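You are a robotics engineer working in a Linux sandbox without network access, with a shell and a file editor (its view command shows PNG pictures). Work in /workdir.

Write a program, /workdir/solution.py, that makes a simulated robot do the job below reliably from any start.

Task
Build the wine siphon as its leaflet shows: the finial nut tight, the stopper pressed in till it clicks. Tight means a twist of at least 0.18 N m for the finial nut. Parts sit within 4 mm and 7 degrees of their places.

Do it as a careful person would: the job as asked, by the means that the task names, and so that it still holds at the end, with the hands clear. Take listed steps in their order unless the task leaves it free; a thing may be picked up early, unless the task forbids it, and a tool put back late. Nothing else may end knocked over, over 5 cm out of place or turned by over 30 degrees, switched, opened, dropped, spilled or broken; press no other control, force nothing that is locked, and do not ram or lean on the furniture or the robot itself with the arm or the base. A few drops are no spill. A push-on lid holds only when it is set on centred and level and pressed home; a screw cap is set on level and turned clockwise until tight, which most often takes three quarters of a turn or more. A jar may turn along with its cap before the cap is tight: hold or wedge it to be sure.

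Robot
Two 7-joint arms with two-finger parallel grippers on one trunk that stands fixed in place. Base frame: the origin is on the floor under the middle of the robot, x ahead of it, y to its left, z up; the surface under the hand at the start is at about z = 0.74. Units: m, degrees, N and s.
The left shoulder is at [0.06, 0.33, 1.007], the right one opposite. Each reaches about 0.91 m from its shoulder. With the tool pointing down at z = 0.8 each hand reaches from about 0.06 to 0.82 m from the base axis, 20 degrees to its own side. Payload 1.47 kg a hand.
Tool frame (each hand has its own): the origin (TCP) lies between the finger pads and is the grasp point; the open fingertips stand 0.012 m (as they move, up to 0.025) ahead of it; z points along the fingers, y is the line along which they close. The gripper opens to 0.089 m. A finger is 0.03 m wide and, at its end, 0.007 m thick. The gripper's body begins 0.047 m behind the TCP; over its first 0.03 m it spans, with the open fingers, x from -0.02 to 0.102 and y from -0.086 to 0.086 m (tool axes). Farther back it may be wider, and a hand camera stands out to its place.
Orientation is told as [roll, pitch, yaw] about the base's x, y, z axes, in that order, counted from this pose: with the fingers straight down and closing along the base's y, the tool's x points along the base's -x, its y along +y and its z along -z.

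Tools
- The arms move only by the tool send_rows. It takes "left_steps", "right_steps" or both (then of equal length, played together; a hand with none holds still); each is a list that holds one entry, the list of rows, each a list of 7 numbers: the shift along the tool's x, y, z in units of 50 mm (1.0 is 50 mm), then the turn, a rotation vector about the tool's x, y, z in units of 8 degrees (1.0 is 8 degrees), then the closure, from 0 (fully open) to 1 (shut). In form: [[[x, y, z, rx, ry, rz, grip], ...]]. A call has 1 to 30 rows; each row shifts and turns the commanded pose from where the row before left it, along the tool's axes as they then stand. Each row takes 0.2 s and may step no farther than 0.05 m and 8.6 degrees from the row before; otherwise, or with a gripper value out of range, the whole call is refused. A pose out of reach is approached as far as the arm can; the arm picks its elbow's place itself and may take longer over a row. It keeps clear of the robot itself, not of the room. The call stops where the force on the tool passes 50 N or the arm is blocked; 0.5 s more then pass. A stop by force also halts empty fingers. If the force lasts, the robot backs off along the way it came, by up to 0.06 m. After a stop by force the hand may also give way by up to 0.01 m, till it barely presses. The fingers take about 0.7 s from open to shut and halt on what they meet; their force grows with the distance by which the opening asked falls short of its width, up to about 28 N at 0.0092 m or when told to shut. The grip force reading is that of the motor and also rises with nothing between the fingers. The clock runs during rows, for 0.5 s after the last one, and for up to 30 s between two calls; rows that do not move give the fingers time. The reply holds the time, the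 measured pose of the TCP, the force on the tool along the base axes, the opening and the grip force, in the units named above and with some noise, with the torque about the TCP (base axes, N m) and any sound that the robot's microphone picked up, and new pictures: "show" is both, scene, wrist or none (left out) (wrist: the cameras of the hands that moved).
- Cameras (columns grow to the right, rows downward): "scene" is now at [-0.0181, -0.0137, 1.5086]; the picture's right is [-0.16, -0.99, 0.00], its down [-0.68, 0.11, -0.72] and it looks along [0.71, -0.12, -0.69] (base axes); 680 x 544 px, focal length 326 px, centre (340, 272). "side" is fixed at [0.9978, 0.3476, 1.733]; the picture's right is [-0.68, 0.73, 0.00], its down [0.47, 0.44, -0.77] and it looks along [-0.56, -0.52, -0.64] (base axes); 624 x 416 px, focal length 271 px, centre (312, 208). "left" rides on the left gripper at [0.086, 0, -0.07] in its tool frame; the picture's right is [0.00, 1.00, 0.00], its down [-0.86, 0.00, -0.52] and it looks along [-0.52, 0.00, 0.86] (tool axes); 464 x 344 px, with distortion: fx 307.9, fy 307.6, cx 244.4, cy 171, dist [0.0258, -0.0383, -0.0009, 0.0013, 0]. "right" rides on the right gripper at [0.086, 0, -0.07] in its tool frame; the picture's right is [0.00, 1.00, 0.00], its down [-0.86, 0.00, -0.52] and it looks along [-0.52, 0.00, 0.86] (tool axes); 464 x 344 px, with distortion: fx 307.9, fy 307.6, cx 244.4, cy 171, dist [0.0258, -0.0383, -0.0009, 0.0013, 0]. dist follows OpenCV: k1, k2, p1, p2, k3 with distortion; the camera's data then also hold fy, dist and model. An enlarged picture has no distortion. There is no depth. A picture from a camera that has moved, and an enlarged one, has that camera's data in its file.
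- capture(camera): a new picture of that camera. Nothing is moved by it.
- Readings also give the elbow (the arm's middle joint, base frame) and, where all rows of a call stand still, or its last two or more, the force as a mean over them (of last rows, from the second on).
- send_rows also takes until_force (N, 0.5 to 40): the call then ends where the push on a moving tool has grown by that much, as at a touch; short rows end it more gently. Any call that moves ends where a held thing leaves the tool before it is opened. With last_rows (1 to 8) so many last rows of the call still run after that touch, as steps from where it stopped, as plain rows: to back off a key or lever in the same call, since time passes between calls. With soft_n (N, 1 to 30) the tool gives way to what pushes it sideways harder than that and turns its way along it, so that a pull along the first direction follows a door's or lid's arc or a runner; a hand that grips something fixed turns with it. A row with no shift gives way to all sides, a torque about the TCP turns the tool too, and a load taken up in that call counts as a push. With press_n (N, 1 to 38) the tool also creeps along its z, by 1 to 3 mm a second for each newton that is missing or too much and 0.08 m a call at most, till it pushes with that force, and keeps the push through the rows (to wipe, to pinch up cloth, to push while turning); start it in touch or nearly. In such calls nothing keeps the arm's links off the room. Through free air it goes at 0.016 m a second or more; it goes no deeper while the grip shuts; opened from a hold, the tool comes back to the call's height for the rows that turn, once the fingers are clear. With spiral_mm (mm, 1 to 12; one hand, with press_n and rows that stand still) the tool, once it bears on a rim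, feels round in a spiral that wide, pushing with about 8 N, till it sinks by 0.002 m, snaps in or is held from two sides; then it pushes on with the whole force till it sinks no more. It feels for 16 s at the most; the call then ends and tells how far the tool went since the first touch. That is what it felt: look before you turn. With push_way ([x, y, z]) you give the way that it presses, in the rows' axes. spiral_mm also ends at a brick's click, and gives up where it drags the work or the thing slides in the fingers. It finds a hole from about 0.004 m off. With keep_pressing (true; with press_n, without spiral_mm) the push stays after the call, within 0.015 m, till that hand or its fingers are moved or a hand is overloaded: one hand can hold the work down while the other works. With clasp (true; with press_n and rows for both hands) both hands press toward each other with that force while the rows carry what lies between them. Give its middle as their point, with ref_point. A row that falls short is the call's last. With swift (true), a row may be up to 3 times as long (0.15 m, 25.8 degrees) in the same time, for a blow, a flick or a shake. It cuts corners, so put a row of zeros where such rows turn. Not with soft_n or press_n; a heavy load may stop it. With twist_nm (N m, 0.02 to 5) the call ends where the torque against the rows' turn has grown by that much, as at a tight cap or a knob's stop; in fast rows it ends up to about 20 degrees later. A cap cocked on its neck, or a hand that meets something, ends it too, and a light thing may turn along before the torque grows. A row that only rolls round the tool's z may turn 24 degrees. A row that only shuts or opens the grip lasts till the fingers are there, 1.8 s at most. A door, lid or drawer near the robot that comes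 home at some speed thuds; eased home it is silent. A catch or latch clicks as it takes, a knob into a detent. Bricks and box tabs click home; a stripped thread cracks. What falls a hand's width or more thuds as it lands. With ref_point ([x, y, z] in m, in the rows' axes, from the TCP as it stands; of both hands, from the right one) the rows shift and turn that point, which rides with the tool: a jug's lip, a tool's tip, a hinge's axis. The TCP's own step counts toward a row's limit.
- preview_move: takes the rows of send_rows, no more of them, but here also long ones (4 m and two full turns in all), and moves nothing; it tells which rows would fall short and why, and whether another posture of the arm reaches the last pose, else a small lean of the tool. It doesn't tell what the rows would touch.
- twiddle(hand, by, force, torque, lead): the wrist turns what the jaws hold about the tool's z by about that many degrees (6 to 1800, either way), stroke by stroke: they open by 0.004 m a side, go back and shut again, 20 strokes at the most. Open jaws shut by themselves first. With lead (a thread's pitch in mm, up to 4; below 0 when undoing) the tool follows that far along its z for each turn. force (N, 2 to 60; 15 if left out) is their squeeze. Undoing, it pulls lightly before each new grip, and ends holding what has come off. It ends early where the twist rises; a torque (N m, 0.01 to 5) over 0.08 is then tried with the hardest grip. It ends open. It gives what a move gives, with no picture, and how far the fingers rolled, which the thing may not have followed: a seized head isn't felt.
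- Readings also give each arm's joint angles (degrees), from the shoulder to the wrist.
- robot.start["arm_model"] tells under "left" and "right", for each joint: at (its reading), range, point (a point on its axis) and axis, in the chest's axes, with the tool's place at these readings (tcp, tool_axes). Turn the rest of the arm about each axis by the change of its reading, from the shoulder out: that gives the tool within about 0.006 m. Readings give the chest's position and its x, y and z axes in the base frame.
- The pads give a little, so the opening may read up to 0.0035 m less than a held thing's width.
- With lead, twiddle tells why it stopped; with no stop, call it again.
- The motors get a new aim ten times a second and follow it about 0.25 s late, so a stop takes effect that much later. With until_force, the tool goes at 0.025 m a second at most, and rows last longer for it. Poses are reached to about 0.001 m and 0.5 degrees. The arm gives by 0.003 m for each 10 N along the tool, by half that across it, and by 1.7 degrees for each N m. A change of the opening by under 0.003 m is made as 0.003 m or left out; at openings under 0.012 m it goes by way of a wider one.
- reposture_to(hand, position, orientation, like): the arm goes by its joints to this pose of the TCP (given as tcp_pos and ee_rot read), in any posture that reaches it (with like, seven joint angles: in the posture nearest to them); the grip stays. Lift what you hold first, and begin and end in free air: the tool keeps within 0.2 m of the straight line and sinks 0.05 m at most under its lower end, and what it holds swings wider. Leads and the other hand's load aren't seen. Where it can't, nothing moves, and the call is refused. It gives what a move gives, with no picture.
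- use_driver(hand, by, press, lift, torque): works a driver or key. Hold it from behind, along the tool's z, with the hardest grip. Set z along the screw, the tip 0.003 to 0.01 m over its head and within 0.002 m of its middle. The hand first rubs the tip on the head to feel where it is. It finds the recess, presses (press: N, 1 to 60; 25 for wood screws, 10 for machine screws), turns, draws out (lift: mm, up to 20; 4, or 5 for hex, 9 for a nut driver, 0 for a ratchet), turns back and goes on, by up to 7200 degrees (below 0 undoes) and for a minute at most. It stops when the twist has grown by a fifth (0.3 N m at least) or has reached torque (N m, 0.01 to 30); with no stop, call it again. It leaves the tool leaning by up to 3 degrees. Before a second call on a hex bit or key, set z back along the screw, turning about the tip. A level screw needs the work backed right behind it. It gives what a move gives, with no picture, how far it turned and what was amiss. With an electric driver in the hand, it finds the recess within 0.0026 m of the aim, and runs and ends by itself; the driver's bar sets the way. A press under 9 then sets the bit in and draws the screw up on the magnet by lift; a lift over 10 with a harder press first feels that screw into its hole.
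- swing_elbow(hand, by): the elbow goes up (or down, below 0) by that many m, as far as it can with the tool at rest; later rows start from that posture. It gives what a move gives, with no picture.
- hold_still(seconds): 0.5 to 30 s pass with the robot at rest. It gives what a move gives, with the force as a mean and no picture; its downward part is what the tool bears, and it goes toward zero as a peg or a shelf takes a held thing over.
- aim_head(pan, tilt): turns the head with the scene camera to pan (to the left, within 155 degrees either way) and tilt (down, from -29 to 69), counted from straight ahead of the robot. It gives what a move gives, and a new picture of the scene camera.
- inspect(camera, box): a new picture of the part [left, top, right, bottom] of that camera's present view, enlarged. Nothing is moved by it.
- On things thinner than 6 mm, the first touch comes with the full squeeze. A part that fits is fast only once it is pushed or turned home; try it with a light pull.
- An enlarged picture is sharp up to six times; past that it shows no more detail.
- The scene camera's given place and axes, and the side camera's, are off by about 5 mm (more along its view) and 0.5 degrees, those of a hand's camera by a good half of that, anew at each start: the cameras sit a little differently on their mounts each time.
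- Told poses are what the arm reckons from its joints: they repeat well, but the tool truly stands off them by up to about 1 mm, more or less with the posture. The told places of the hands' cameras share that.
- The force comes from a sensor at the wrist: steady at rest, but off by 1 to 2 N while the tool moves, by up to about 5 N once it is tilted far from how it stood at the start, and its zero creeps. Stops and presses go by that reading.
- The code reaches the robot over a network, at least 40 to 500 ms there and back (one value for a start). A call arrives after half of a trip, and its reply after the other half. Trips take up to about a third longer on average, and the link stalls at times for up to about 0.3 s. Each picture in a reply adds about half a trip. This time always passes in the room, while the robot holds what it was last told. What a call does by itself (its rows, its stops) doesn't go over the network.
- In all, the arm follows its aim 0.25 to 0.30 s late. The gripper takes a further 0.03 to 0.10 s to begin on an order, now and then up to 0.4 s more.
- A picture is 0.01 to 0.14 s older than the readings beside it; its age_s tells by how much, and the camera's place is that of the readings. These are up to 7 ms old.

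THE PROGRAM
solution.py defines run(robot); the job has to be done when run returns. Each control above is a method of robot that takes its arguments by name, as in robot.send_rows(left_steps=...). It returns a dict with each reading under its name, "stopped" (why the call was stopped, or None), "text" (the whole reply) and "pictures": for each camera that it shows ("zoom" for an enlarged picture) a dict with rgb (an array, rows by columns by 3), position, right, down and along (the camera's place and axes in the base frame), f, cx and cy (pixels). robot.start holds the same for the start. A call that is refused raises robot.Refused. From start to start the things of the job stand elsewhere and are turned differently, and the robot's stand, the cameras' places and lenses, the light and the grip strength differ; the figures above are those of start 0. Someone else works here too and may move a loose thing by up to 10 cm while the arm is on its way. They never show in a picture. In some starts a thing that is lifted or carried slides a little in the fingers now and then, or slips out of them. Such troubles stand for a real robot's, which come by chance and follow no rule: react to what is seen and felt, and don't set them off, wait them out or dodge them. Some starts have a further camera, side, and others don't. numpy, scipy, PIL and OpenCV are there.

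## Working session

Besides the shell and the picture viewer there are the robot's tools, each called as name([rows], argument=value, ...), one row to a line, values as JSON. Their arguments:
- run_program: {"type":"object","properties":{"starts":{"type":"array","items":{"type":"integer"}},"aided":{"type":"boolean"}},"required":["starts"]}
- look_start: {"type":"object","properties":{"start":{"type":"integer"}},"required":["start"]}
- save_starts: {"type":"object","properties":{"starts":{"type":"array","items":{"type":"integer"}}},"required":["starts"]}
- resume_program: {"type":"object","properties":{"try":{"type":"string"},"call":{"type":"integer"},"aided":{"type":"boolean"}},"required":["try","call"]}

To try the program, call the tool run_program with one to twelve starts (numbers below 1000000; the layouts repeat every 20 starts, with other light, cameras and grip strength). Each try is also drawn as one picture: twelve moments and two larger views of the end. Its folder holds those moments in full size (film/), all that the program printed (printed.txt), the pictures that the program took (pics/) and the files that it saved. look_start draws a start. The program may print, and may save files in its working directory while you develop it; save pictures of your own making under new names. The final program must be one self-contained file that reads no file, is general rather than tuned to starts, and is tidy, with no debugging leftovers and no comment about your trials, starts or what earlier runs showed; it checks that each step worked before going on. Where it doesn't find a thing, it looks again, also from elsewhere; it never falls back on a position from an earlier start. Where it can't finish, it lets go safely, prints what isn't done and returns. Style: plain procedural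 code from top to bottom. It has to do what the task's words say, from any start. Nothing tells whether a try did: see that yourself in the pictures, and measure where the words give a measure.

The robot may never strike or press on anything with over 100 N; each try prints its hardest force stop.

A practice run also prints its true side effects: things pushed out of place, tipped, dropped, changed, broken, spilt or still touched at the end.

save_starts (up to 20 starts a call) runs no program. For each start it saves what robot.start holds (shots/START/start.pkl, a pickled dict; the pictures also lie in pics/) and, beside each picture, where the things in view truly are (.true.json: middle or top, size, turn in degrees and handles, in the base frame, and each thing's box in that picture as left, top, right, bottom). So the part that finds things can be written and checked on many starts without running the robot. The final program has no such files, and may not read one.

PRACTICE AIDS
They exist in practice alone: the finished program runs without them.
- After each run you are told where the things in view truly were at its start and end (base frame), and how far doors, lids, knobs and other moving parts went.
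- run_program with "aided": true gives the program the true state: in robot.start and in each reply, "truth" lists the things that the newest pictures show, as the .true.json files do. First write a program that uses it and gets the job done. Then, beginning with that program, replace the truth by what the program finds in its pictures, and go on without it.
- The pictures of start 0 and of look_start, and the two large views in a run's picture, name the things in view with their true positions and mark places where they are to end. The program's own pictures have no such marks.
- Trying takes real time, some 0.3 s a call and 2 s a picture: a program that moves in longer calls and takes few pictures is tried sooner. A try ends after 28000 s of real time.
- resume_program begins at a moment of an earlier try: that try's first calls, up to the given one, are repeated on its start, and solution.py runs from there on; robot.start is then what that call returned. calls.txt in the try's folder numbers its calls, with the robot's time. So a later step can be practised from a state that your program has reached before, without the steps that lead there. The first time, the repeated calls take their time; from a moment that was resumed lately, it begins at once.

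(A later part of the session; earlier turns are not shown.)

resume_program(try="025_start300", call=119, aided=true)

```text
start 300: the program ran to its end; ended at 341 s after 16 calls; force stops 0; side effects: ws arm is still touched; picture: runs/028_start300/film.png
truly, at the start (base frame, m): copper drip dish middle [0.495, -0.07, 0.747], turned -24.0 degrees; stoneware tasting cup middle [0.498, 0.073, 0.764], turned 38.0 degrees; square iron post middle [0.633, 0.108, 0.813], turned -96.0 degrees; ring arm middle [0.644, -0.285, 0.746], turned 11.0 degrees; iron vine leaf middle [0.508, -0.331, 0.746], turned 18.0 degrees; cork ring middle [0.671, -0.467, 0.749], turned -94.0 degrees; siphon flask middle [0.65, 0.282, 0.823], turned 84.0 degrees; ice tube middle [0.642, 0.202, 0.786], turned 84.0 degrees; finial nut middle [0.503, -0.183, 0.753], turned -90.0 degrees; tube stopper middle [0.637, 0.156, 0.757], turned 84.0 degrees; siphon foot middle [0.63, -0.09, 0.768], turned -90.0 degrees; siphon leaflet middle [0.844, -0.341, 0.873], turned -86.0 degrees; parts holder middle [0.642, 0.2, 0.768], turned -96.0 degrees
truly, at the end (base frame, m): copper drip dish middle [0.63, -0.049, 0.763], turned -24.0 degrees; stoneware tasting cup middle [0.63, -0.049, 0.784], turned 39.0 degrees; square iron post middle [0.63, -0.14, 0.856], turned -90.0 degrees; ring arm middle [0.63, -0.084, 0.901], turned -90.0 degrees; iron vine leaf middle [0.508, -0.331, 0.746], turned 18.0 degrees; cork ring middle [0.671, -0.467, 0.749], turned -94.0 degrees; siphon flask middle [0.65, 0.282, 0.823], turned 84.0 degrees; ice tube middle [0.642, 0.202, 0.786], turned 84.0 degrees; finial nut middle [0.496, -0.22, 0.757], turned 135.0 degrees; tube stopper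 middle [0.637, 0.156, 0.757], turned 84.0 degrees; siphon foot middle [0.63, -0.09, 0.768], turned -90.0 degrees; tap leaflet middle [0.811, 0.13, 0.873], turned 90.0 degrees; siphon leaflet middle [0.844, -0.341, 0.873], turned -86.0 degrees; parts holder middle [0.642, 0.2, 0.768], turned -96.0 degrees
start [   0.6282   -0.1023    0.9329 -269.593   -20.9005]
begin tcp [ 628.2 -102.3  932.9] pitch -20.9 F [ 0.4 -0.1 -1.9] T [-0.01  0.05 -0.01] arm [0.629, -0.082, 0.906] 3 post [0.63, -0.14, 0.824] 0
hub [ 0.6295 -0.1383  0.8649]
--- dy 0 bias -1 over tcp [ 629.9 -102.   925.9] pitch -23.2 F [-0.2 -0.1 -2. ] T [-0.02 -0.02  0.01] arm [0.63, -0.083, 0.898] 5 post [0.63, -0.14, 0.824] 0
touch True short 9.8 tcp [ 629.8 -102.2  897.6] pitch -23.2 F [ 0.1  0.3 -1.6] T [-0.01 -0.01  0.01] arm [0.63, -0.083, 0.87] 5 post [0.63, -0.139, 0.824] 1
lifted tcp [ 629.9 -101.3  928.1] pitch -23.2 F [-0.3 -0.2 -2.4] T [-0.03 -0.04  0.01] arm [0.63, -0.083, 0.9] 5 post [0.63, -0.14, 0.824] 0
--- dy 0 bias 0 over tcp [ 628.9 -103.   926.8] pitch -22.2 F [ 0.   0.2 -2.2] T [-0.07 -0.01  0.  ] arm [0.629, -0.084, 0.899] 4 post [0.63, -0.14, 0.824] 0
touch True short 7.6 tcp [ 629.6 -102.9  896. ] pitch -22.1 F [-0.4  0.1 -2.5] T [ 0.06 -0.06  0.02] arm [0.63, -0.084, 0.869] 4 post [0.63, -0.139, 0.824] 0
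lifted tcp [ 630.2 -102.8  928.8] pitch -23.1 F [ 0.   1.4 -3.7] T [ 0.14 -0.01  0.  ] arm [0.63, -0.084, 0.901] 5 post [0.63, -0.14, 0.856] 0
```

```bash
cd /workdir/dev; ls; wc -l src/*; cat src/50_steps.py
```

```text
build.py
cal004.pkl
collect.py
common.py
ed.py
fall.sh
gather.py
hooks.py
inject.py
keep
lg.py
lib0.py
lib1.py
lint.py
m_finger.py
m_foot.py
m_foot2.py
m_more.py
m_parts.py
meas.py
mkworld.py
mont.py
pm.py
rect.py
replay.py
s_sheet.py
samples.py
sched.py
src
st.py
t1.py
t2.py
t3.py
t_axis.py
t_bare.py
t_bias.py
t_cal.py
t_cal2.py
t_col.py
t_col2.py
t_det.py
t_fall.py
t_find2.py
t_fit.py
t_for.py
t_held.py
t_held2.py
t_plan.py
t_plan2.py
t_seg.py
t_stud.py
top.py
tr.py
vs.py
wm.py
x_jam.py
zs.py
   69 src/00_head.py
  163 src/10_shapes.py
  176 src/20_vision.py
  405 src/25_find.py
  110 src/30_motion.py
  208 src/40_plan.py
  688 src/50_steps.py
 1819 total
# ---------------------------------------------------------------- looking around

def look(hand):
    rows, columns = STATE['robot'].start['pictures'][hand]['rgb'].shape[:2]
    picture = STATE['robot'].inspect(camera=hand, box=[0, 0, columns, rows])['pictures']['zoom']
    tool = measured_pose(hand)
    if ARMS[hand]['holds']:
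        PLACES[ARMS[hand]['holds']] = tool @ ARMS[hand]['held']
    return view_of(picture, hand, tool, float(reading(hand, 'finger_gap')))


def lookout(hand, x, y, z):
    side = SIDE[hand]
    return np.array([x, y, z, side * max(0, side * bearing(hand, [x, y, z]) + 25), 0])


def moving_points(hand):
    """The hand, as it is and as it is told to open, and what it holds, in the tool's frame."""
    arm = ARMS[hand]
    points = [*hand_points(float(reading(hand, 'finger_gap'))), *hand_points(WIDEST * (1 - arm['closure']))]
    return np.vstack([*points, load_points(arm['holds'], arm['held'])] if arm['holds'] else points)


def holding(hand):
    """Tells whether the fingers are still as far apart as when they closed on their part."""
    return abs(reading(hand, 'finger_gap') - ARMS[hand]['gap']) < 0.002


def check_hold(hand):
    if ARMS[hand]['holds'] and not holding(hand):
        raise Trouble(f"the {ARMS[hand]['holds']} has slipped")


def travel(hand, goal):
    """Takes the hand, with what it holds, over everything to a stance."""
    arm = ARMS[hand]
    start = arm['stance']
    if 'foreign' not in STATE or np.all(abs(goal - start) < [0.012, 0.012, 1, 8, 5]):
        high = max(goal[2], start[2])
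        way = np.array([raised(start, high - start[2]), raised(goal, high - goal[2]), goal])
    else:
        way = route(hand, start, goal, height_map(arm['holds']), moving_points(hand))
    if way is None:
        raise Trouble(f'the {hand} hand finds no way to {np.round(goal, 3)}')
    if way[0, 2] > start[2] + 0.02:
        move(hand, way[0], pace=0.01 if arm['holds'] else 0.03)
        check_hold(hand)
    move(hand, way, pace=0.02 if arm['holds'] else 0.03)
    check_hold(hand)


def park(hand):
    """Takes the hand to its own side, high over the table, with the arm in its usual posture."""
    goal = lookout(hand, 0.33, 0.42 * SIDE[hand], TABLE + 0.32)
    if abs(ARMS[hand]['stance'] - goal).max() < 0.01:
        return
    if 'foreign' not in STATE:
        goal[3] += 360 * round((ARMS[hand]['stance'][3] - goal[3]) / 360)
    travel(hand, goal)
    if abs(reading(hand, 'joint angles') - POSTURE).max() > 35:
        note('reposture', hand, reading(hand, 'joint angles'))
        call('reposture_to', hand=hand, position=goal[:3].tolist(), orientation=[0, 0, wrap(goal[3])], like=POSTURE)
        adopt_measured(hand)


def overview(spots):
    """Pictures of the table from these spots of either hand."""
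    views = {hand: [] for hand in SIDE}
    for hand in SIDE:
        ARMS[hand]['closure'] = 0.0
        park(hand)
    for hand, side in SIDE.items():
        for x, y, height in spots:
            travel(hand, lookout(hand, x, y * side, TABLE + height))
            views[hand].append(look(hand))
        park(hand)
        if not PLACES:
            calibrate(hand, views[hand])
    return views['left'] + views['right']


def views_around(place):
    """Three pictures of a place on the table, from different sides."""
    hand, other = ('left', 'right') if place[1] > 0 else ('right', 'left')
    park(other)
    ARMS[hand]['closure'] = 0.0
    maps, points, views = height_map(), moving_points(hand), []
    for turned in (0, 55, 110):
        stance = lookout(hand, *place, TABLE + 0.25) + [0, 0, 0, SIDE[hand] * turned, 0]
        reach = place - 0.04 * turn(z=stance[3])[:2, 0] - shoulder(hand)[:2]
        stance[:2] = shoulder(hand)[:2] + reach * np.clip(np.linalg.norm(reach), 0.25, 0.62) / np.linalg.norm(reach)
        travel(hand, raised(stance, lacking(hand, stance, maps, points)))
        views.append(look(hand))
    return views


def survey():
    """Finds the foot, the holder and the loose parts, and what else is in the way."""
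    views, spare, bare = overview(LOOKOUTS[0]), LOOKOUTS[1:], None
    for name in ('foot', 'holder', 'cork', 'arm', 'cup', 'leaf', 'dish', 'nut'):
        if name == 'holder':
            STATE['wood'] = wood_tint(views)
            bare = bare_wood(views)
            PLACES.update(IN_HOLDER, holder=pose())
            RIDERS['holder'] += IN_HOLDER
        while not find(name, views, bare):
            if not spare:
                raise Trouble(f'the {name} is not to be seen')
            views += overview(spare.pop(0))
            bare = None if bare is None else bare_wood(views)
    for hand in SIDE:
        calibrate_depth(hand, views)
    STATE['top'] = table_top(views)
    chart(views)


def spotted(name, views, places, least):
    """Searches the views for a thing. A part may also have dropped into its seat, or back into the holder."""
    if name in RIDERS:
        return find(name, views, bare_wood(views), least=0.4)
    seats = [seat_of(name) @ DROOPS.get(name, pose())] if SEATS[name].parent in ('foot', *RIDERS['foot']) else []
    if not find_fallen(name, views, places, slots_of(name) + seats, least):
        return False
    RIDERS['holder'] += [name] * in_slot(name, PLACES[name])
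    return True


def search(name):
    """Finds a lost thing: around its last place, or else around the likeliest one on the whole table."""
    last = PLACES[name]
    for spots, least in ((None, 0.75), (LOOKOUTS[0], 0.75), (None, 0.6), (LOOKOUTS[1], 0.6)):
        record(name, last)
        if spots and not spotted(name, overview(spots), TILES, least):
            continue
        for _ in range(3):
            place = centre_of(name, PLACES[name])[:2]
            views = views_around(place)
            if not spotted(name, views, [place], least):
                break
            if np.linalg.norm(centre_of(name, PLACES[name])[:2] - place) < 0.045:
                chart(views)
                return
    raise Trouble(f'the {name} is not to be seen')


def miss(name):
    LOST.add(name)
    raise Trouble(f'the {name} is not where it should be')


def refit(name, views, spread, about=(0, 0, 0), axes=np.eye(3)):
    """Measures a thing near its recorded place, turning it about a point of its own. Gives its pose and the share."""
    others = [mesh[1] for mesh in scenery(name, *RIDERS.get(name, ()))]
    where, share = fit(views, with_riders(name), PLACES[name], spread, others, pose(carry(PLACES[name], about), axes))
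    note('refit', name, round(share, 2), ((carry(where, about) - carry(PLACES[name], about)) * 1000).round(1), Rotation.from_matrix(where[:3, :3] @ PLACES[name][:3, :3].T).as_rotvec(degrees=True).round(1))
    return where, share


def adjust(name, views, spread, about=(0, 0, 0)):
    """Corrects the place of a part that rests in another thing. Tells whether it showed there."""
    where, share = refit(name, views, spread, about)
    if share > SEEN:
        PLACES[name] = where
    return share > SEEN


def confirm(name, views):
    """Updates the place of a thing on the table. It is missed if the last view should show it and doesn't."""
    outline, _ = outline_points(placed(SHAPES[name], PLACES[name]), views[-1]['camera'][:3, 3], 0.003, [])
    if name in RIDERS and in_frame(views[-1], project(views[-1], outline)).mean() < 0.3:
        return
    keyed = name in PERIODS or not on_end(PLACES[name])
    spread = np.array([3, 3, 0, 0, 0, keyed * 0.25 / abs(SHAPES[name][1]).max()])
    about = GRIPS[name][0].point if name in GRIPS else (0, 0, 0)
    where, share = refit(name, views[-1:], spread, about)
    if share < SEEN:
        miss(name)
    if len(views) > 1:
        joint, joint_share = refit(name, views, spread / 2, about)
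        where = joint if joint_share > 0.8 * share else where
    record(name, where)


# ---------------------------------------------------------------- taking a part

def settle(hand, stance):
    """Brings the hand exactly to a stance nearby. Gives the offset that its aim needs for that."""
    offset = np.zeros(5)
    for _ in range(4):
        move(hand, stance + offset, pace=0.01)
        error = stance_error(hand, stance)
        if np.linalg.norm(error[:2]) < 0.0005:
            break
        offset += error * [1, 1, 0, 0, 0]
    return offset


def choose(name, goal, grips):
    """The best plan to move a part to goal that the arm can follow, with the other hand out of the way."""
    for hand in SIDE:
        if abs(reading(hand, 'joint angles')[2]) > 60:
            park(hand)
    maps = height_map(name)
    for plan in (plan for grip in grips for plan in options(name, grip, PLACES[name], goal, maps)[:40]):
        hand, points = plan.hand, np.vstack(hand_points(plan.grip.opening))
        there = route(hand, ARMS[hand]['stance'], plan.grasp, maps, points)
        points = np.vstack([points, load_points(name, np.linalg.inv(tool_pose(plan.grasp)) @ PLACES[name])])
        onward = route(hand, plan.grasp, raised(plan.release, depth_at(name, goal) + 0.015), maps, points)
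        if there is not None and onward is not None:
            park('left' if hand == 'right' else 'right')
            if in_reach(hand, np.vstack([there, onward, plan.release])):
                STATE['tried'] = hand, plan.grasp[3]
                note('plan', name, hand, plan.grasp.round(3), plan.release.round(3), (plan.spot * 1000).round(1), plan.grip.point, plan.grip.opening)
                return plan
    return None


def approach(name, plan):
    """Looks at a part from above and from close by. Gives the stance that grips it."""
    hand, grip, planned = plan.hand, plan.grip, PLACES[name]
    base = 'holder' if name in RIDERS['holder'] else 'foot' if near_seat(name, planned) else None
    hover = top_over_pads(name, grip, plan.grasp) + 0.012
    ARMS[hand]['closure'] = 1 - grip.opening / WIDEST
    stance, views = plan.grasp, []
    for close in (False, True):
        travel(hand, raised(stance, hover) if close else vantage(hand, raised(stance, hover), 0.06, (0, 0.5, 1)))
        views.append(look(hand))
        confirm(base or name, views)
        if base and not adjust(name, views, (0.7, 0.7, 0, 0.3, 0.3, name in PERIODS), grip.point) and close:
            miss(name)
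        turned = wrap(facing(PLACES[name]) - facing(planned))
        stance = stance_at(carry(PLACES[name], grip.point), plan.spot, plan.grasp[3] + turned, plan.grasp[4])
        if np.linalg.norm(stance[:2] - plan.grasp[:2]) > 0.012 or abs(turned) > 15:
            miss(name)
    return stance + settle(hand, raised(stance, hover))


def feel(hand, way, pace, limit):
    """A slow move that ends at a touch. Tells whether there was one."""
    stopped = follow(hand, way, pace, until_force=limit)
    if stopped and 'as much as was asked' not in stopped:
        raise Trouble(f'the {hand} hand was stopped: {stopped}')
    return bool(stopped)


def take(name, plan):
    """Grips a part, and notes how it sits in the fingers."""
    hand, grip, arm = plan.hand, plan.grip, ARMS[plan.hand]
    stance = approach(name, plan)
    for limit in (4, 5):
        if not feel(hand, raised(stance, -0.0006), 0.004, limit):
            break
    if stance_error(hand, stance)[2] < -0.0025:
        raise Trouble(f'the hand touched something on its way to the {name}')
    if arm['stance'][2] > stance[2] + 0.0001:
        move(hand, raised(arm['stance'], 0.001))
    gap = set_grip(hand, 0)
    note('gripped', name, gap, (stance_error(hand, stance) * [1000, 1000, 1000, 1, 1]).round(1), reading(hand, 'joint angles').round(), reading(hand, 'elbow').round(2))
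    if abs(gap - grip.width) > 0.004:
        raise Trouble(f'the fingers closed to {gap * 1000:.0f} mm on the {name}')
    # The pads centre the part, turn its axis into their plane and lie flat on its faces.
    axes = tool_pose(stance)[:3, :3].T @ PLACES[name][:3, :3]
    across = turn(z=heading(axes[1]) - wrap(heading(axes[1]), 90) * (name in PERIODS))[:, 0]
    held = pose(axes=axes @ Rotation.align_vectors([axes[1]], [across])[0].as_matrix())
    middle = carry(np.linalg.inv(measured_pose(hand)) @ PLACES[name], grip.point)
    held[:3, 3] = middle * [1, 0, 1] - carry(held, grip.point)
    arm.update(holds=name, grip=grip, gap=gap, held=held, taken=held, origin=(stance, PLACES[name]))
    unlist(name)


def measure_held(hand, view):
    """Updates how the part sits in the fingers, where it may have slid down or swung."""
    arm = ARMS[hand]
    name, point = arm['holds'], arm['grip'].point
    PLACES[name] = view['tool'] @ arm['taken']
    where, share = refit(name, [view], (0.4, 0.3, 0.4, 0.5, 1, 0.5), point, view['tool'][:3, :3])
    share -= 100 * max(0, np.linalg.norm(carry(where, point) - carry(PLACES[name], point)) - 0.0008)
    for spread in ((0.7, 0.3, 4, 0.7, 1.5, 0.7), (0.7, 0.3, 4, 1, 7, 1), (1, 0.3, 10, 1.5, 16, 1.5)):
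        if share < 0.75:
            slid, slid_share = refit(name, [view], spread, point, turn(z=arm['stance'][3]))
            if slid_share > share + 0.1: note('SLID', name)
            if slid_share > share + 0.1:
                where, share, arm['taken'] = slid, slid_share, np.linalg.inv(view['tool']) @ slid
    if share < 0.25:
        raise Trouble(f'the {name} does not show in the fingers')
    PLACES[name], arm['held'] = where, np.linalg.inv(view['tool']) @ where


# ---------------------------------------------------------------- setting a part down

def aligned(hand, near, goal):
    """The stance near a planned one that puts what the hand holds at goal."""
    name, held = ARMS[hand]['holds'], ARMS[hand]['held']
    stance = np.array([0, 0, 0, near[3], wrap(leans(tool_pose(np.zeros(5)) @ held, 0)[0] - leans(goal, near[3])[0])])
    if name in PERIODS and upright(goal):
        stance[3] += wrap(facing(goal) - facing(tool_pose(stance) @ held), PERIODS[name])
    stance[:3] = goal[:3, 3] - (tool_pose(stance) @ held)[:3, 3]
    return stance


def lower(hand, stance, depth, slack, push):
    """Lowers the hand by feel from just over a mouth, giving way sideways. Tells how far it stays above the stance."""
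    aim = raised(stance + settle(hand, raised(stance, max(depth, slack) + 0.004)), -0.006)
    calm = reading(hand, 'wrist_force')
    for limit in (3, 3.5, (3.5 + push) / 2, max(push, 3.5)):
        touched = feel(hand, [[*aim[:2], *ARMS[hand]['stance'][2:]], aim], 0.002, limit)
< truncated lines 373-428 >
...ifts the held part within the play of its seat, so that the stack stays over the dish."""
    tool, axes = measured_pose(hand), np.array(STATE['axes'])
    axis = np.median(axes[np.linalg.norm(axes - axes[-1], axis=1) < 0.006], axis=0)
    off = axis - carry(tool @ ARMS[hand]['held'], ARMS[hand]['grip'].point)[:2]
    shift = off * min(0.8, PLAY[name] / (np.linalg.norm(off) + 1e-9))
    note('centre', name, (off * 1000).round(1))
    if np.linalg.norm(shift) > 0.0005:
        settle(hand, stance_of(tool, ARMS[hand]['stance'][3]) + [*shift, 0.0004, 0, 0])


def let_go(hand):
    """Opens the fingers a little and lifts them straight up, clear of what they held."""
    arm = ARMS[hand]
    name, arm['holds'] = arm['holds'], None
    PLACES[name] = measured_pose(hand) @ arm['held']
    set_grip(hand, arm['grip'].opening)
    move(hand, raised(arm['stance'], top_over_pads(name, arm['grip'], arm['stance']) + 0.03), pace=0.01)


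def leave_at(hand, goal):
    """Lets go of a part that rests at goal."""
    name = ARMS[hand]['holds']
    let_go(hand)
    PLACES[name] = goal
    RIDERS['holder'] += [name] * in_slot(name, goal)


def set_down(hand, release, goal):
    """Sets what the hand holds on the table or into the holder."""
    name = ARMS[hand]['holds']
    travel(hand, raised(aligned(hand, release, goal), depth_at(name, goal) + 0.025))
    measure_held(hand, look(hand))
    if lower(hand, aligned(hand, release, goal), depth_at(name, goal), 0.005, 5) < -0.005:
        raise Trouble(f'nothing bears the {name}')
    leave_at(hand, goal)


def put_back(hand):
    """Takes a part back to where it came from, however far it has slid in the fingers."""
    arm, tool = ARMS[hand], measured_pose(hand)
    name, (stance, origin) = arm['holds'], arm['origin']
    depth = depth_at(name, origin) + 0.02
    if not holding(hand):
        length = SHAPES[name][1][..., 2].max()
        hanging = pose(tool[:3, 3] - [0, 0, length + 0.02])
        arm.update(gap=reading(hand, 'finger_gap'), held=np.linalg.inv(tool) @ hanging)
        depth += length - (carry(origin, arm['grip'].point)[2] - origin[2, 3])
    if np.any(abs(arm['stance'] - stance) > [0.003, 0.003, 1, 3, 3]):
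        travel(hand, raised(stance, depth))
    lower(hand, stance, min(depth, arm['stance'][2] - stance[2]) - 0.004, 0.005, 5)
    leave_at(hand, origin)


def free_places(name, rest):
    """Poses for a part on bare table, the best first: roomy, near the part and away from the foot."""
    clear = STATE['free'] & (height_map(name)[0] <= 0)
    margins = cv2.distanceTransform(clear.astype(np.uint8), cv2.DIST_L2, 5) * CELL
    from_part, from_foot = (np.linalg.norm(CELLS - PLACES[thing][:2, 3], axis=2) for thing in (name, 'foot'))
    merit = 4 * np.minimum(margins, 0.09) + 2 * np.minimum(from_foot, 0.24) - from_part - CELLS[..., 0]
    merit[margins < 0.03] = -math.inf
    for _ in range(8):
        spot = CELLS[np.unravel_index(merit.argmax(), GRID)]
        merit[np.linalg.norm(CELLS - spot, axis=2) < 0.06] = -math.inf
        for yaw in range(0, 360, 30) if name in PERIODS or not upright(rest) else [0]:
            where = pose([*spot, TABLE], turn(z=yaw)) @ rest
            if margins[cells_under(carry(where, SHAPES[name][0][:, 0]))].min() > 0.018:
                yield where


def drag(name):
    """Slides a part that no hand can take towards bare table, under the shut fingertips."""
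    maps, points, corners = height_map(name), hand_points(0), carry(PLACES[name], SHAPES[name][0][:, 0])
    crowding = cv2.GaussianBlur(np.clip(maps[0] + 0.03 * ~STATE['free'], 0, 0.06), (0, 0), 12)
    crowding += 0.1 * (maps[0] > corners[:, 2].min() - TABLE + 0.005)
    way = min((0.045 * turn(z=yaw)[:, 0] for yaw in range(0, 360, 15)),
              key=lambda way: sum(crowding[cells_under(corners + way * share)].mean() for share in (0.2, 0.5, 1)))
    tops, found = np.unique(corners[corners[:, 2] > corners[:, 2].max() - 0.003].round(3), axis=0), []
    for hand, top, yaw, pitch in itertools.product(SIDE, tops[::len(tops) // 8 + 1], range(0, 360, 20), (0, 40, -40)):
        cost, stance = rate(hand, tip_stance(top, yaw, pitch), maps, points, 0.05)
        if cost < math.inf:
            cost += abs(pitch) / 30 + 10 * np.linalg.norm(top - centre_of(name, PLACES[name]) - 0.3 * way)
            found.append((cost + rate(hand, stance + [*way, 0, 0], maps, points, 0.05)[0], hand, stance))
    cost, hand, stance = min(found, key=lambda option: option[0], default=(math.inf, None, None))
    LOST.add(name)
    if cost == math.inf or name in RIDERS['holder'] or corners[:, 2].min() > TABLE + 0.022:
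        raise Trouble(f'no hand can take the {name}')
    STATE['tried'] = hand, stance[3]
    note('drag', name, hand, stance.round(3), way.round(3))
    park('left' if hand == 'right' else 'right')
    ARMS[hand]['closure'] = 1.0
    travel(hand, raised(stance, 0.02))
    if feel(hand, raised(stance, -0.008), 0.0015, 3):
        start = raised(stance_of(measured_pose(hand), stance[3]), -0.0012)
        feel(hand, [start, start + [*way, 0, 0]], 0.003, 12)
    move(hand, raised(ARMS[hand]['stance'], 0.03), pace=0.01)


def stopovers(name):
    """Poses from which a part can go on to its seat, the best first: standing, or else lying."""
    maps = height_map(name)
    yield from slots_of(name) * (name in TOPPLING and name not in RIDERS['holder'])
    for tilt in RESTS[name][name in TOPPLING:2]:
        ranked = []
        for rank, goal in enumerate(free_places(name, resting(name, turn(y=tilt)))):
            standing = slots_of(name)[0] if name in TOPPLING else pose([*goal[:2, 3], TABLE])
            plans = options(name, GRIPS[name][0], goal, standing if tilt else seat_of(name), maps)
            ranked += [(plan.cost + 0.005 * rank, rank, goal) for plan in plans[:1]]
        yield from (goal for _, _, goal in sorted(ranked)[:30])


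def relay(name):
    """Moves a part that cannot go straight to its seat."""
    maps = height_map(name)
    grips = [grip for grip in GRIPS[name] if options(name, grip, PLACES[name], PLACES[name], maps)]
    for goal in stopovers(name) if grips else ():
        plan = choose(name, goal, grips)
        if plan:
            take(name, plan)
            set_down(plan.hand, plan.release, goal)
            travel(plan.hand, vantage(plan.hand, ARMS[plan.hand]['stance'], 0.02, (0, 0.5, 1)))
            confirm('holder' if name in RIDERS['holder'] else name, [look(plan.hand)])
            return
    drag(name)


# ---------------------------------------------------------------- making parts fast

def screw(hand):
    """Turns the nut that the hand holds on the stud until it is tight."""
    arm = ARMS[hand]
    start, rolled = np.array([*PLACES['nut'][:2, 3], *arm['stance'][2:4], 0]), 0
    for _ in range(8):
        reply = call('twiddle', hand=hand, by=540, lead=1.0, torque=0.26)
        stopped, rolled = reply['stopped'] or '', rolled + reply['fingers rolled']
        STATE['turns'] += reply['fingers rolled'] / 360
        if 'torque asked for' in stopped and STATE['turns'] < 3:
            call('twiddle', hand=hand, by=-360 * (STATE['turns'] + 1), lead=-1.0)
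            stopped = 'it jams, with nothing to clamp yet'
        arm['closure'] = 1.0 if holding(hand) else 1 - float(reading(hand, 'finger_gap')) / WIDEST
        adopt_measured(hand)
        note('twiddle', rolled, stopped, reading(hand, 'finger_gap'), ((arm['stance'] - start) * [1000, 1000, 1000, 1, 1]).round(1))
        if 'nothing' in stopped:
            raise Trouble(f'the nut does not run on its thread: {stopped}')
        if 'torque asked for' in stopped:
            arm['held'] = np.linalg.inv(measured_pose(hand)) @ pose([0, 0, -THREAD]) @ seat_of('nut')
            return True
        move(hand, raised(start, -min(rolled / 360000, THREAD)), pace=0.002)
    return False


def clicked():
    return 'snap' in STATE['heard'] or 'click' in STATE['heard']


def press(hand):
    """Pushes straight down in small steps until the stopper clicks, and takes the push off again."""
    calm, start = reading(hand, 'wrist_force'), stance_of(measured_pose(hand), ARMS[hand]['stance'][3])
    for _ in range(30):
        drift = stance_error(hand, start)
        if clicked() or reading(hand, 'wrist_force')[2] - calm[2] > 33 or drift[2] > 0.005:
            break
        if follow(hand, raised(ARMS[hand]['stance'], -0.0013) + drift * [0.7, 0.7, 0, 0, 0], pace=0.0015):
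            break
    note('press', (reading(hand, 'wrist_force') - calm).round(1), (stance_error(hand, start) * [1000, 1000, 1000, 1, 1]).round(1), clicked())
    move(hand, stance_of(measured_pose(hand), start[3]), pace=0.002)
    return clicked()


def press_with_tips(hand):
    """Presses the stopper home with the shut fingertips."""
    set_grip(hand, 0)
    lower(hand, tip_stance(carry(PLACES['stopper'], [0, 0, 0.025]), *ARMS[hand]['stance'][3:]), 0, 0.005, 3)
    press(hand)
    move(hand, raised(ARMS[hand]['stance'], 0.04), pace=0.01)
    set_grip(hand, GRIPS['stopper'][0].opening)
    return clicked()


# ---------------------------------------------------------------- the steps of the leaflet

def in_seat(name):
    where, seat = PLACES[name], seat_of(name)
    off = where[:3, 3] - seat[:3, 3]
    return (np.linalg.norm(off[:2]) < MAY_STRAY.get(name, 0.0036) and -0.01 < off[2] < SEATS[name].slack + 0.001
            and tilt_of(where) < MAY_LEAN.get(name, 4.5)
            and abs(wrap(facing(where) - facing(seat), PERIODS.get(name, 1))) < 6)


def shows_at_seat(name, hand, sunk=0.0):
    """Measures a part that should rest in its seat, from a second side if it seems not to. Tells whether it shows."""
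    expected = pose([0, 0, -sunk]) @ seat_of(name) @ DROOPS.get(name, pose())
    keyed, loose = 3 * (name in PERIODS), 2 * (name in DROOPS)
    views = [look(hand)]
    while True:
        PLACES[name] = expected
        near, share = refit(name, views, (1, 1, 0.2 + loose / 3, 0.7 + loose, 0.7 + loose, keyed))
        far, far_share = refit(name, views, (2, 2, 5, 5, 5, keyed))
        PLACES[name] = far if far_share > share + 0.06 else near
        note('sits', name, round(max(share, far_share), 2), ((PLACES[name] - expected)[:3, 3] * 1000).round(1), round(angle_between(PLACES[name][:3, 2], [0, 0, 1]), 1), in_seat(name))
        if in_seat(name) and share > 0.48:
            PLACES[name] = near
            return True
        if len(views) > 1:
            return max(share, far_share) > 0.45
        sides = [raised(ARMS[hand]['stance'], 0.02) + [0, 0, 0, by, 0] for by in (40, -40, 20, -20)]
        travel(hand, min(sides, key=lambda stance: max(0.7, strain(hand, stance))))
        views.append(look(hand))


def clear_hand(hand):
    """Puts back what the hand still holds. An empty hand is lifted clear, and what has left it counts as lost."""
    arm = ARMS[hand]
    name, gap = arm['holds'], float(reading(hand, 'finger_gap'))
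    if name and arm['closure'] == 1 and gap > 0.004:
        put_back(hand)
        return
    if name:
        PLACES[name], arm['holds'], STATE['fallen'] = measured_pose(hand) @ arm['held'], None, name
        LOST.add(name)
    if gap > 0.004:
        set_grip(hand, min(WIDEST, gap + 0.015))
    follow(hand, vantage(hand, arm['stance'], 0.06), pace=0.01)
    adopt_measured(hand)
    if name and np.linalg.norm(arm['stance'][:2] - seat_of(name)[:2, 3]) < 0.03:
        set_grip(hand, WIDEST)
        travel(hand, vantage(hand, arm['stance'], 0, (0, 0.5, 1)))
        if shows_at_seat(name, hand):
            LOST.remove(name)


def stand_up(name):
    """One try at standing a lying part on the table. Tells whether it stands."""
    if not upright(PLACES[name]):
        relay(name)
    return upright(PLACES[name])


def add_part(name):
    """One try at a step of the leaflet. Tells whether the part is fast in its place afterwards."""
    if in_seat(name) and name not in ('nut', 'stopper'):
        return True
    plan = choose(name, seat_of(name), GRIPS[name][:2])
    if not plan:
        relay(name)
        return False
    if name == 'post' and STATE.pop('fallen', None) == 'post':
        LOST.add('cup')     # It may have been struck, and under the arm it will be out of reach.
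        return False
    hand = plan.hand
    take(name, plan)
    if not in_seat(name):
        insert(hand, name, plan.release)
        PLACES[name] = measured_pose(hand) @ ARMS[hand]['held']
        STATE.update(turns=0, heard='')
    fast = screw(hand) if name == 'nut' else press(hand) if name == 'stopper' else True
    if name in PLAY:
        centre(hand, name)
    let_go(hand)
    if not shows_at_seat(name, hand, THREAD * (name == 'nut' and fast)):
        miss(name)
    if name == 'stopper' and in_seat(name) and not fast:
        fast = press_with_tips(hand) and shows_at_seat(name, hand)
    return fast and in_seat(name)


def unbuilt():
    return [name for name in SEATS if name not in RIDERS['foot']]


def build_up_to(name):
    """One try at the first step that is still to do. Tells whether the given part is built."""
    part = unbuilt()[0]
    if add_part(part):
        RIDERS['foot'].append(part)
    return name in RIDERS['foot']


def persist(step, name):
    """Tries a step until it has worked, clearing the hand after each mishap. Tells whether it has."""
    STATE['failed'], mishap = [], False
    for _ in range(12):
        try:
            if mishap:
                clear_hand(STATE['tried'][0])
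                STATE['failed'] += [] if LOST else [STATE['tried']]
            mishap = False
            for thing in sorted(LOST):
                search(thing)
                LOST.remove(thing)
            if step(name):
                return True
        except Trouble as trouble:
            print(f'Trying again, as {trouble}.')
            note('TROUBLE', name, trouble)
            mishap = True
    return False


def build():
    survey()
    persist(stand_up, 'nut')
    for name in SEATS:
        if not persist(build_up_to, name):
            raise Trouble(f'the {unbuilt()[0]} could not be set in its place')
        if name == 'nut':
            PLACES.update({part: seat_of(part) for part in DROOPS})


def run(robot):
    STATE.update(robot=robot, reply=robot.start, top=True, tried=('right', 0), axes=[], heard='', turns=0)
    for hand in SIDE:
        ARMS[hand] = dict(closure=0.0, mount=pose(), holds=None)
        adopt_measured(hand)
    try:
        build()
    except Trouble as trouble:
        print(f'Giving up, as {trouble}.')
    for hand in sorted(SIDE, key=lambda hand: hand != STATE['tried'][0]):
        for _ in range(3):
            try:
                if ARMS[hand]['holds']:
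                    clear_hand(hand)
                park(hand)
                break
            except Trouble as trouble:
                print(f'While clearing the {hand} hand, {trouble}.')
    print('Not done: ' + ', '.join(unbuilt()) + '.' if unbuilt() else 'The siphon is built.')
```

```bash
cd /workdir/dev; cat x_jam.py; cat build.py; cat ed.py
```

```text
def run(robot):
    STATE.update(robot=_Robot(robot), reply=robot.start, top=True, tried=('right', 0), axes=[], heard='', turns=0)
    for hand in SIDE:
        ARMS[hand] = dict(closure=0.0, mount=pose(), holds=None); adopt_measured(hand)
    h = 'right'; arm = ARMS[h]; arm['closure'] = 1.0
    st = arm['stance'].copy(); _print('start', st.round(4))
    g = stance_at([0.035, 0, 0.007], np.array([-0.0085, 0, 0.0229]), 0, -22.07)
    held = np.linalg.inv(tool_pose(g)); arm.update(holds='arm', held=held)
    def state(tag):
        STATE['robot'].capture(camera='right'); a, p = _TRUTH['arm'], _TRUTH['post']
        _print(tag, 'tcp', (reading(h, 'tcp_pos') * 1000).round(1), 'pitch', round(stance_of(measured_pose(h), st[3])[4], 1), 'F', reading(h, 'wrist_force'), 'T', reading(h, 'torque'), 'arm', a['centre'], a['tilt'], 'post', p['centre'], p['tilt'])
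    state('begin')
    hub = (tool_pose([0.6292, -0.102, 0.8957, st[3], -23.1]) @ held)[:3, 3]; _print('hub', hub.round(4))
    for dy, bias in TRIALS:
        goal = pose([hub[0], hub[1] + dy / 1000, 0.857], turn(z=90) @ turn(y=-bias))
        stance = aligned(h, st, goal)
        aim = raised(stance + settle(h, raised(stance, 0.038)), -0.006); state(f'--- dy {dy} bias {bias} over')
        t = feel(h, [[*aim[:2], *arm['stance'][2:]], aim], 0.002, 3)
        state(f'touch {t} short {-stance_error(h, stance)[2] * 1000:.1f}')
        here = measured_pose(h) @ held; down = pose(here[:3, 3], turn(z=90) @ turn(y=1.0)); s2 = aligned(h, st, down); s2[:2] += aim[:2] - stance[:2]
        follow(h, [s2, raised(s2, stance[2] + 0.04 - s2[2])], 0.003); state('lifted')
        if _TRUTH['post']['centre'][2] > 0.826 or _TRUTH['post']['tilt'] > 5: break
TRIALS = [(0, -1), (0, 0), (0, 1.5), (0, 3), (-1, 0), (-1, 2), (1, 0), (1, 2)]
import glob,sys,re
src='\n\n'.join(open(f).read().strip('\n')+'\n' for f in sorted(glob.glob('/workdir/dev/src/*.py')))
if 'final' in sys.argv:
    src=re.sub(r"^ *(if [^\n]*: )?note\([^\n]*\n",'',src,flags=re.M)
else: src+=''.join(open(f'/workdir/dev/{f}.py').read() for f in ['hooks']+sys.argv[1:])
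compile(src,'s','exec'); open('/workdir/solution.py','w').write(src); print(len(src.splitlines()),'lines')
def sub(f,*pairs):
    s=open('/workdir/dev/src/'+f).read()
    for a,b in pairs:
        assert s.count(a)==1,(f,a,s.count(a))
        s=s.replace(a,b)
    open('/workdir/dev/src/'+f,'w').write(s)
def block(f,start,end,new):
    s=open('/workdir/dev/src/'+f).read(); a=s.index(start); b=s.index(end,a) if end else len(s)
    open('/workdir/dev/src/'+f,'w').write(s[:a]+new+s[b:])
```

```bash
cd /workdir/dev; sed -n 300,385p src/50_steps.py
```

```text
def lower(hand, stance, depth, slack, push):
    """Lowers the hand by feel from just over a mouth, giving way sideways. Tells how far it stays above the stance."""
    aim = raised(stance + settle(hand, raised(stance, max(depth, slack) + 0.004)), -0.006)
    calm = reading(hand, 'wrist_force')
    for limit in (3, 3.5, (3.5 + push) / 2, max(push, 3.5)):
        touched = feel(hand, [[*aim[:2], *ARMS[hand]['stance'][2:]], aim], 0.002, limit)
        short, force = -stance_error(hand, stance)[2], reading(hand, 'wrist_force') - calm
        note('lower', limit, touched, round(short * 1000, 1), force.round(1))
        if not touched or short < slack / 2 or (short > depth - 0.001 and limit > 3):
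            break
        aim[:2] += np.clip(force[:2] * 0.0005, -0.001, 0.001)
    return short


def stud_place(view):
    """Where the stud's tip is. The post has play in its socket, so the foot alone does not tell."""
    guess = PLACES['foot'] @ pose([0, -0.049, 0.016])
    where, share = fit([view], STUD, guess, (1, 1, 0, 0, 0, 0), [mesh[1] for mesh in scenery('post', 'nut')], size=0.01)
    note('stud', round(share, 2), ((where - seat_of('nut'))[:2, 3] * 1000).round(1))
    return (where if share > 0.45 else seat_of('nut'))[:2, 3]


def line_up(hand, name, release):
    """Carries the held part over its seat and measures both. Gives the stance that seats it."""
    seat, views = SEATS[name], []
    for close in (False, True):
        stance = raised(aligned(hand, release, seat_of(name)), seat.depth + 0.011)
        travel(hand, stance if close else vantage(hand, stance, 0.04))
        views.append(look(hand))
        measure_held(hand, views[-1])
        confirm('foot', views)
        if seat.parent != 'foot':
            adjust(seat.parent, views, (1, 1, 0, 0.3, 0.3, seat.parent in PERIODS), seat.mouth)
    STATE['axes'].append(seat_of('dish')[:2, 3])
    goal = seat_of(name)
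    if name == 'nut':
        goal[:2, 3] = stud_place(views[0])
    stance = aligned(hand, release, goal)
    if name == 'nut' and (abs(stance[4]) > 3.5 or np.linalg.norm(stance[:2] - goal[:2, 3]) > 0.0025):
        raise Trouble('the nut has slid off the middle of the fingers')
    return stance


def insert(hand, name, release):
    """Lowers the held part into its seat. Where it lands on the rim, it is measured anew and tried all around."""
    seat, rims = SEATS[name], []
    for radius, count in ((0, 1), (0, 1), (0.0014, 5), (0.0026, 7)):
        stance = line_up(hand, name, release)
        for angle in np.arange(count) * 2 * math.pi / count:
            note('insert', name)
            aside = [radius * math.cos(angle), radius * math.sin(angle), 0, 0, 0]
            short = lower(hand, stance + aside, seat.depth, seat.slack, seat.push)
            check_hold(hand)
            if -0.005 < short < seat.slack and stance[2] + short < max(rims, default=math.inf) - 0.002:
                return
            rims.append(stance[2] + short)
            move(hand, raised(ARMS[hand]['stance'], max(seat.depth - short, 0) + 0.005), pace=0.005)
    raise Trouble(f'the {name} does not go into its place')


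def centre(hand, name):
    """Shifts the held part within the play of its seat, so that the stack stays over the dish."""
    tool, axes = measured_pose(hand), np.array(STATE['axes'])
    axis = np.median(axes[np.linalg.norm(axes - axes[-1], axis=1) < 0.006], axis=0)
    off = axis - carry(tool @ ARMS[hand]['held'], ARMS[hand]['grip'].point)[:2]
    shift = off * min(0.8, PLAY[name] / (np.linalg.norm(off) + 1e-9))
    note('centre', name, (off * 1000).round(1))
    if np.linalg.norm(shift) > 0.0005:
        settle(hand, stance_of(tool, ARMS[hand]['stance'][3]) + [*shift, 0.0004, 0, 0])


def let_go(hand):
    """Opens the fingers a little and lifts them straight up, clear of what they held."""
    arm = ARMS[hand]
    name, arm['holds'] = arm['holds'], None
    PLACES[name] = measured_pose(hand) @ arm['held']
    set_grip(hand, arm['grip'].opening)
    move(hand, raised(arm['stance'], top_over_pads(name, arm['grip'], arm['stance']) + 0.03), pace=0.01)


def leave_at(hand, goal):
    """Lets go of a part that rests at goal."""
    name = ARMS[hand]['holds']
    let_go(hand)
    PLACES[name] = goal
```

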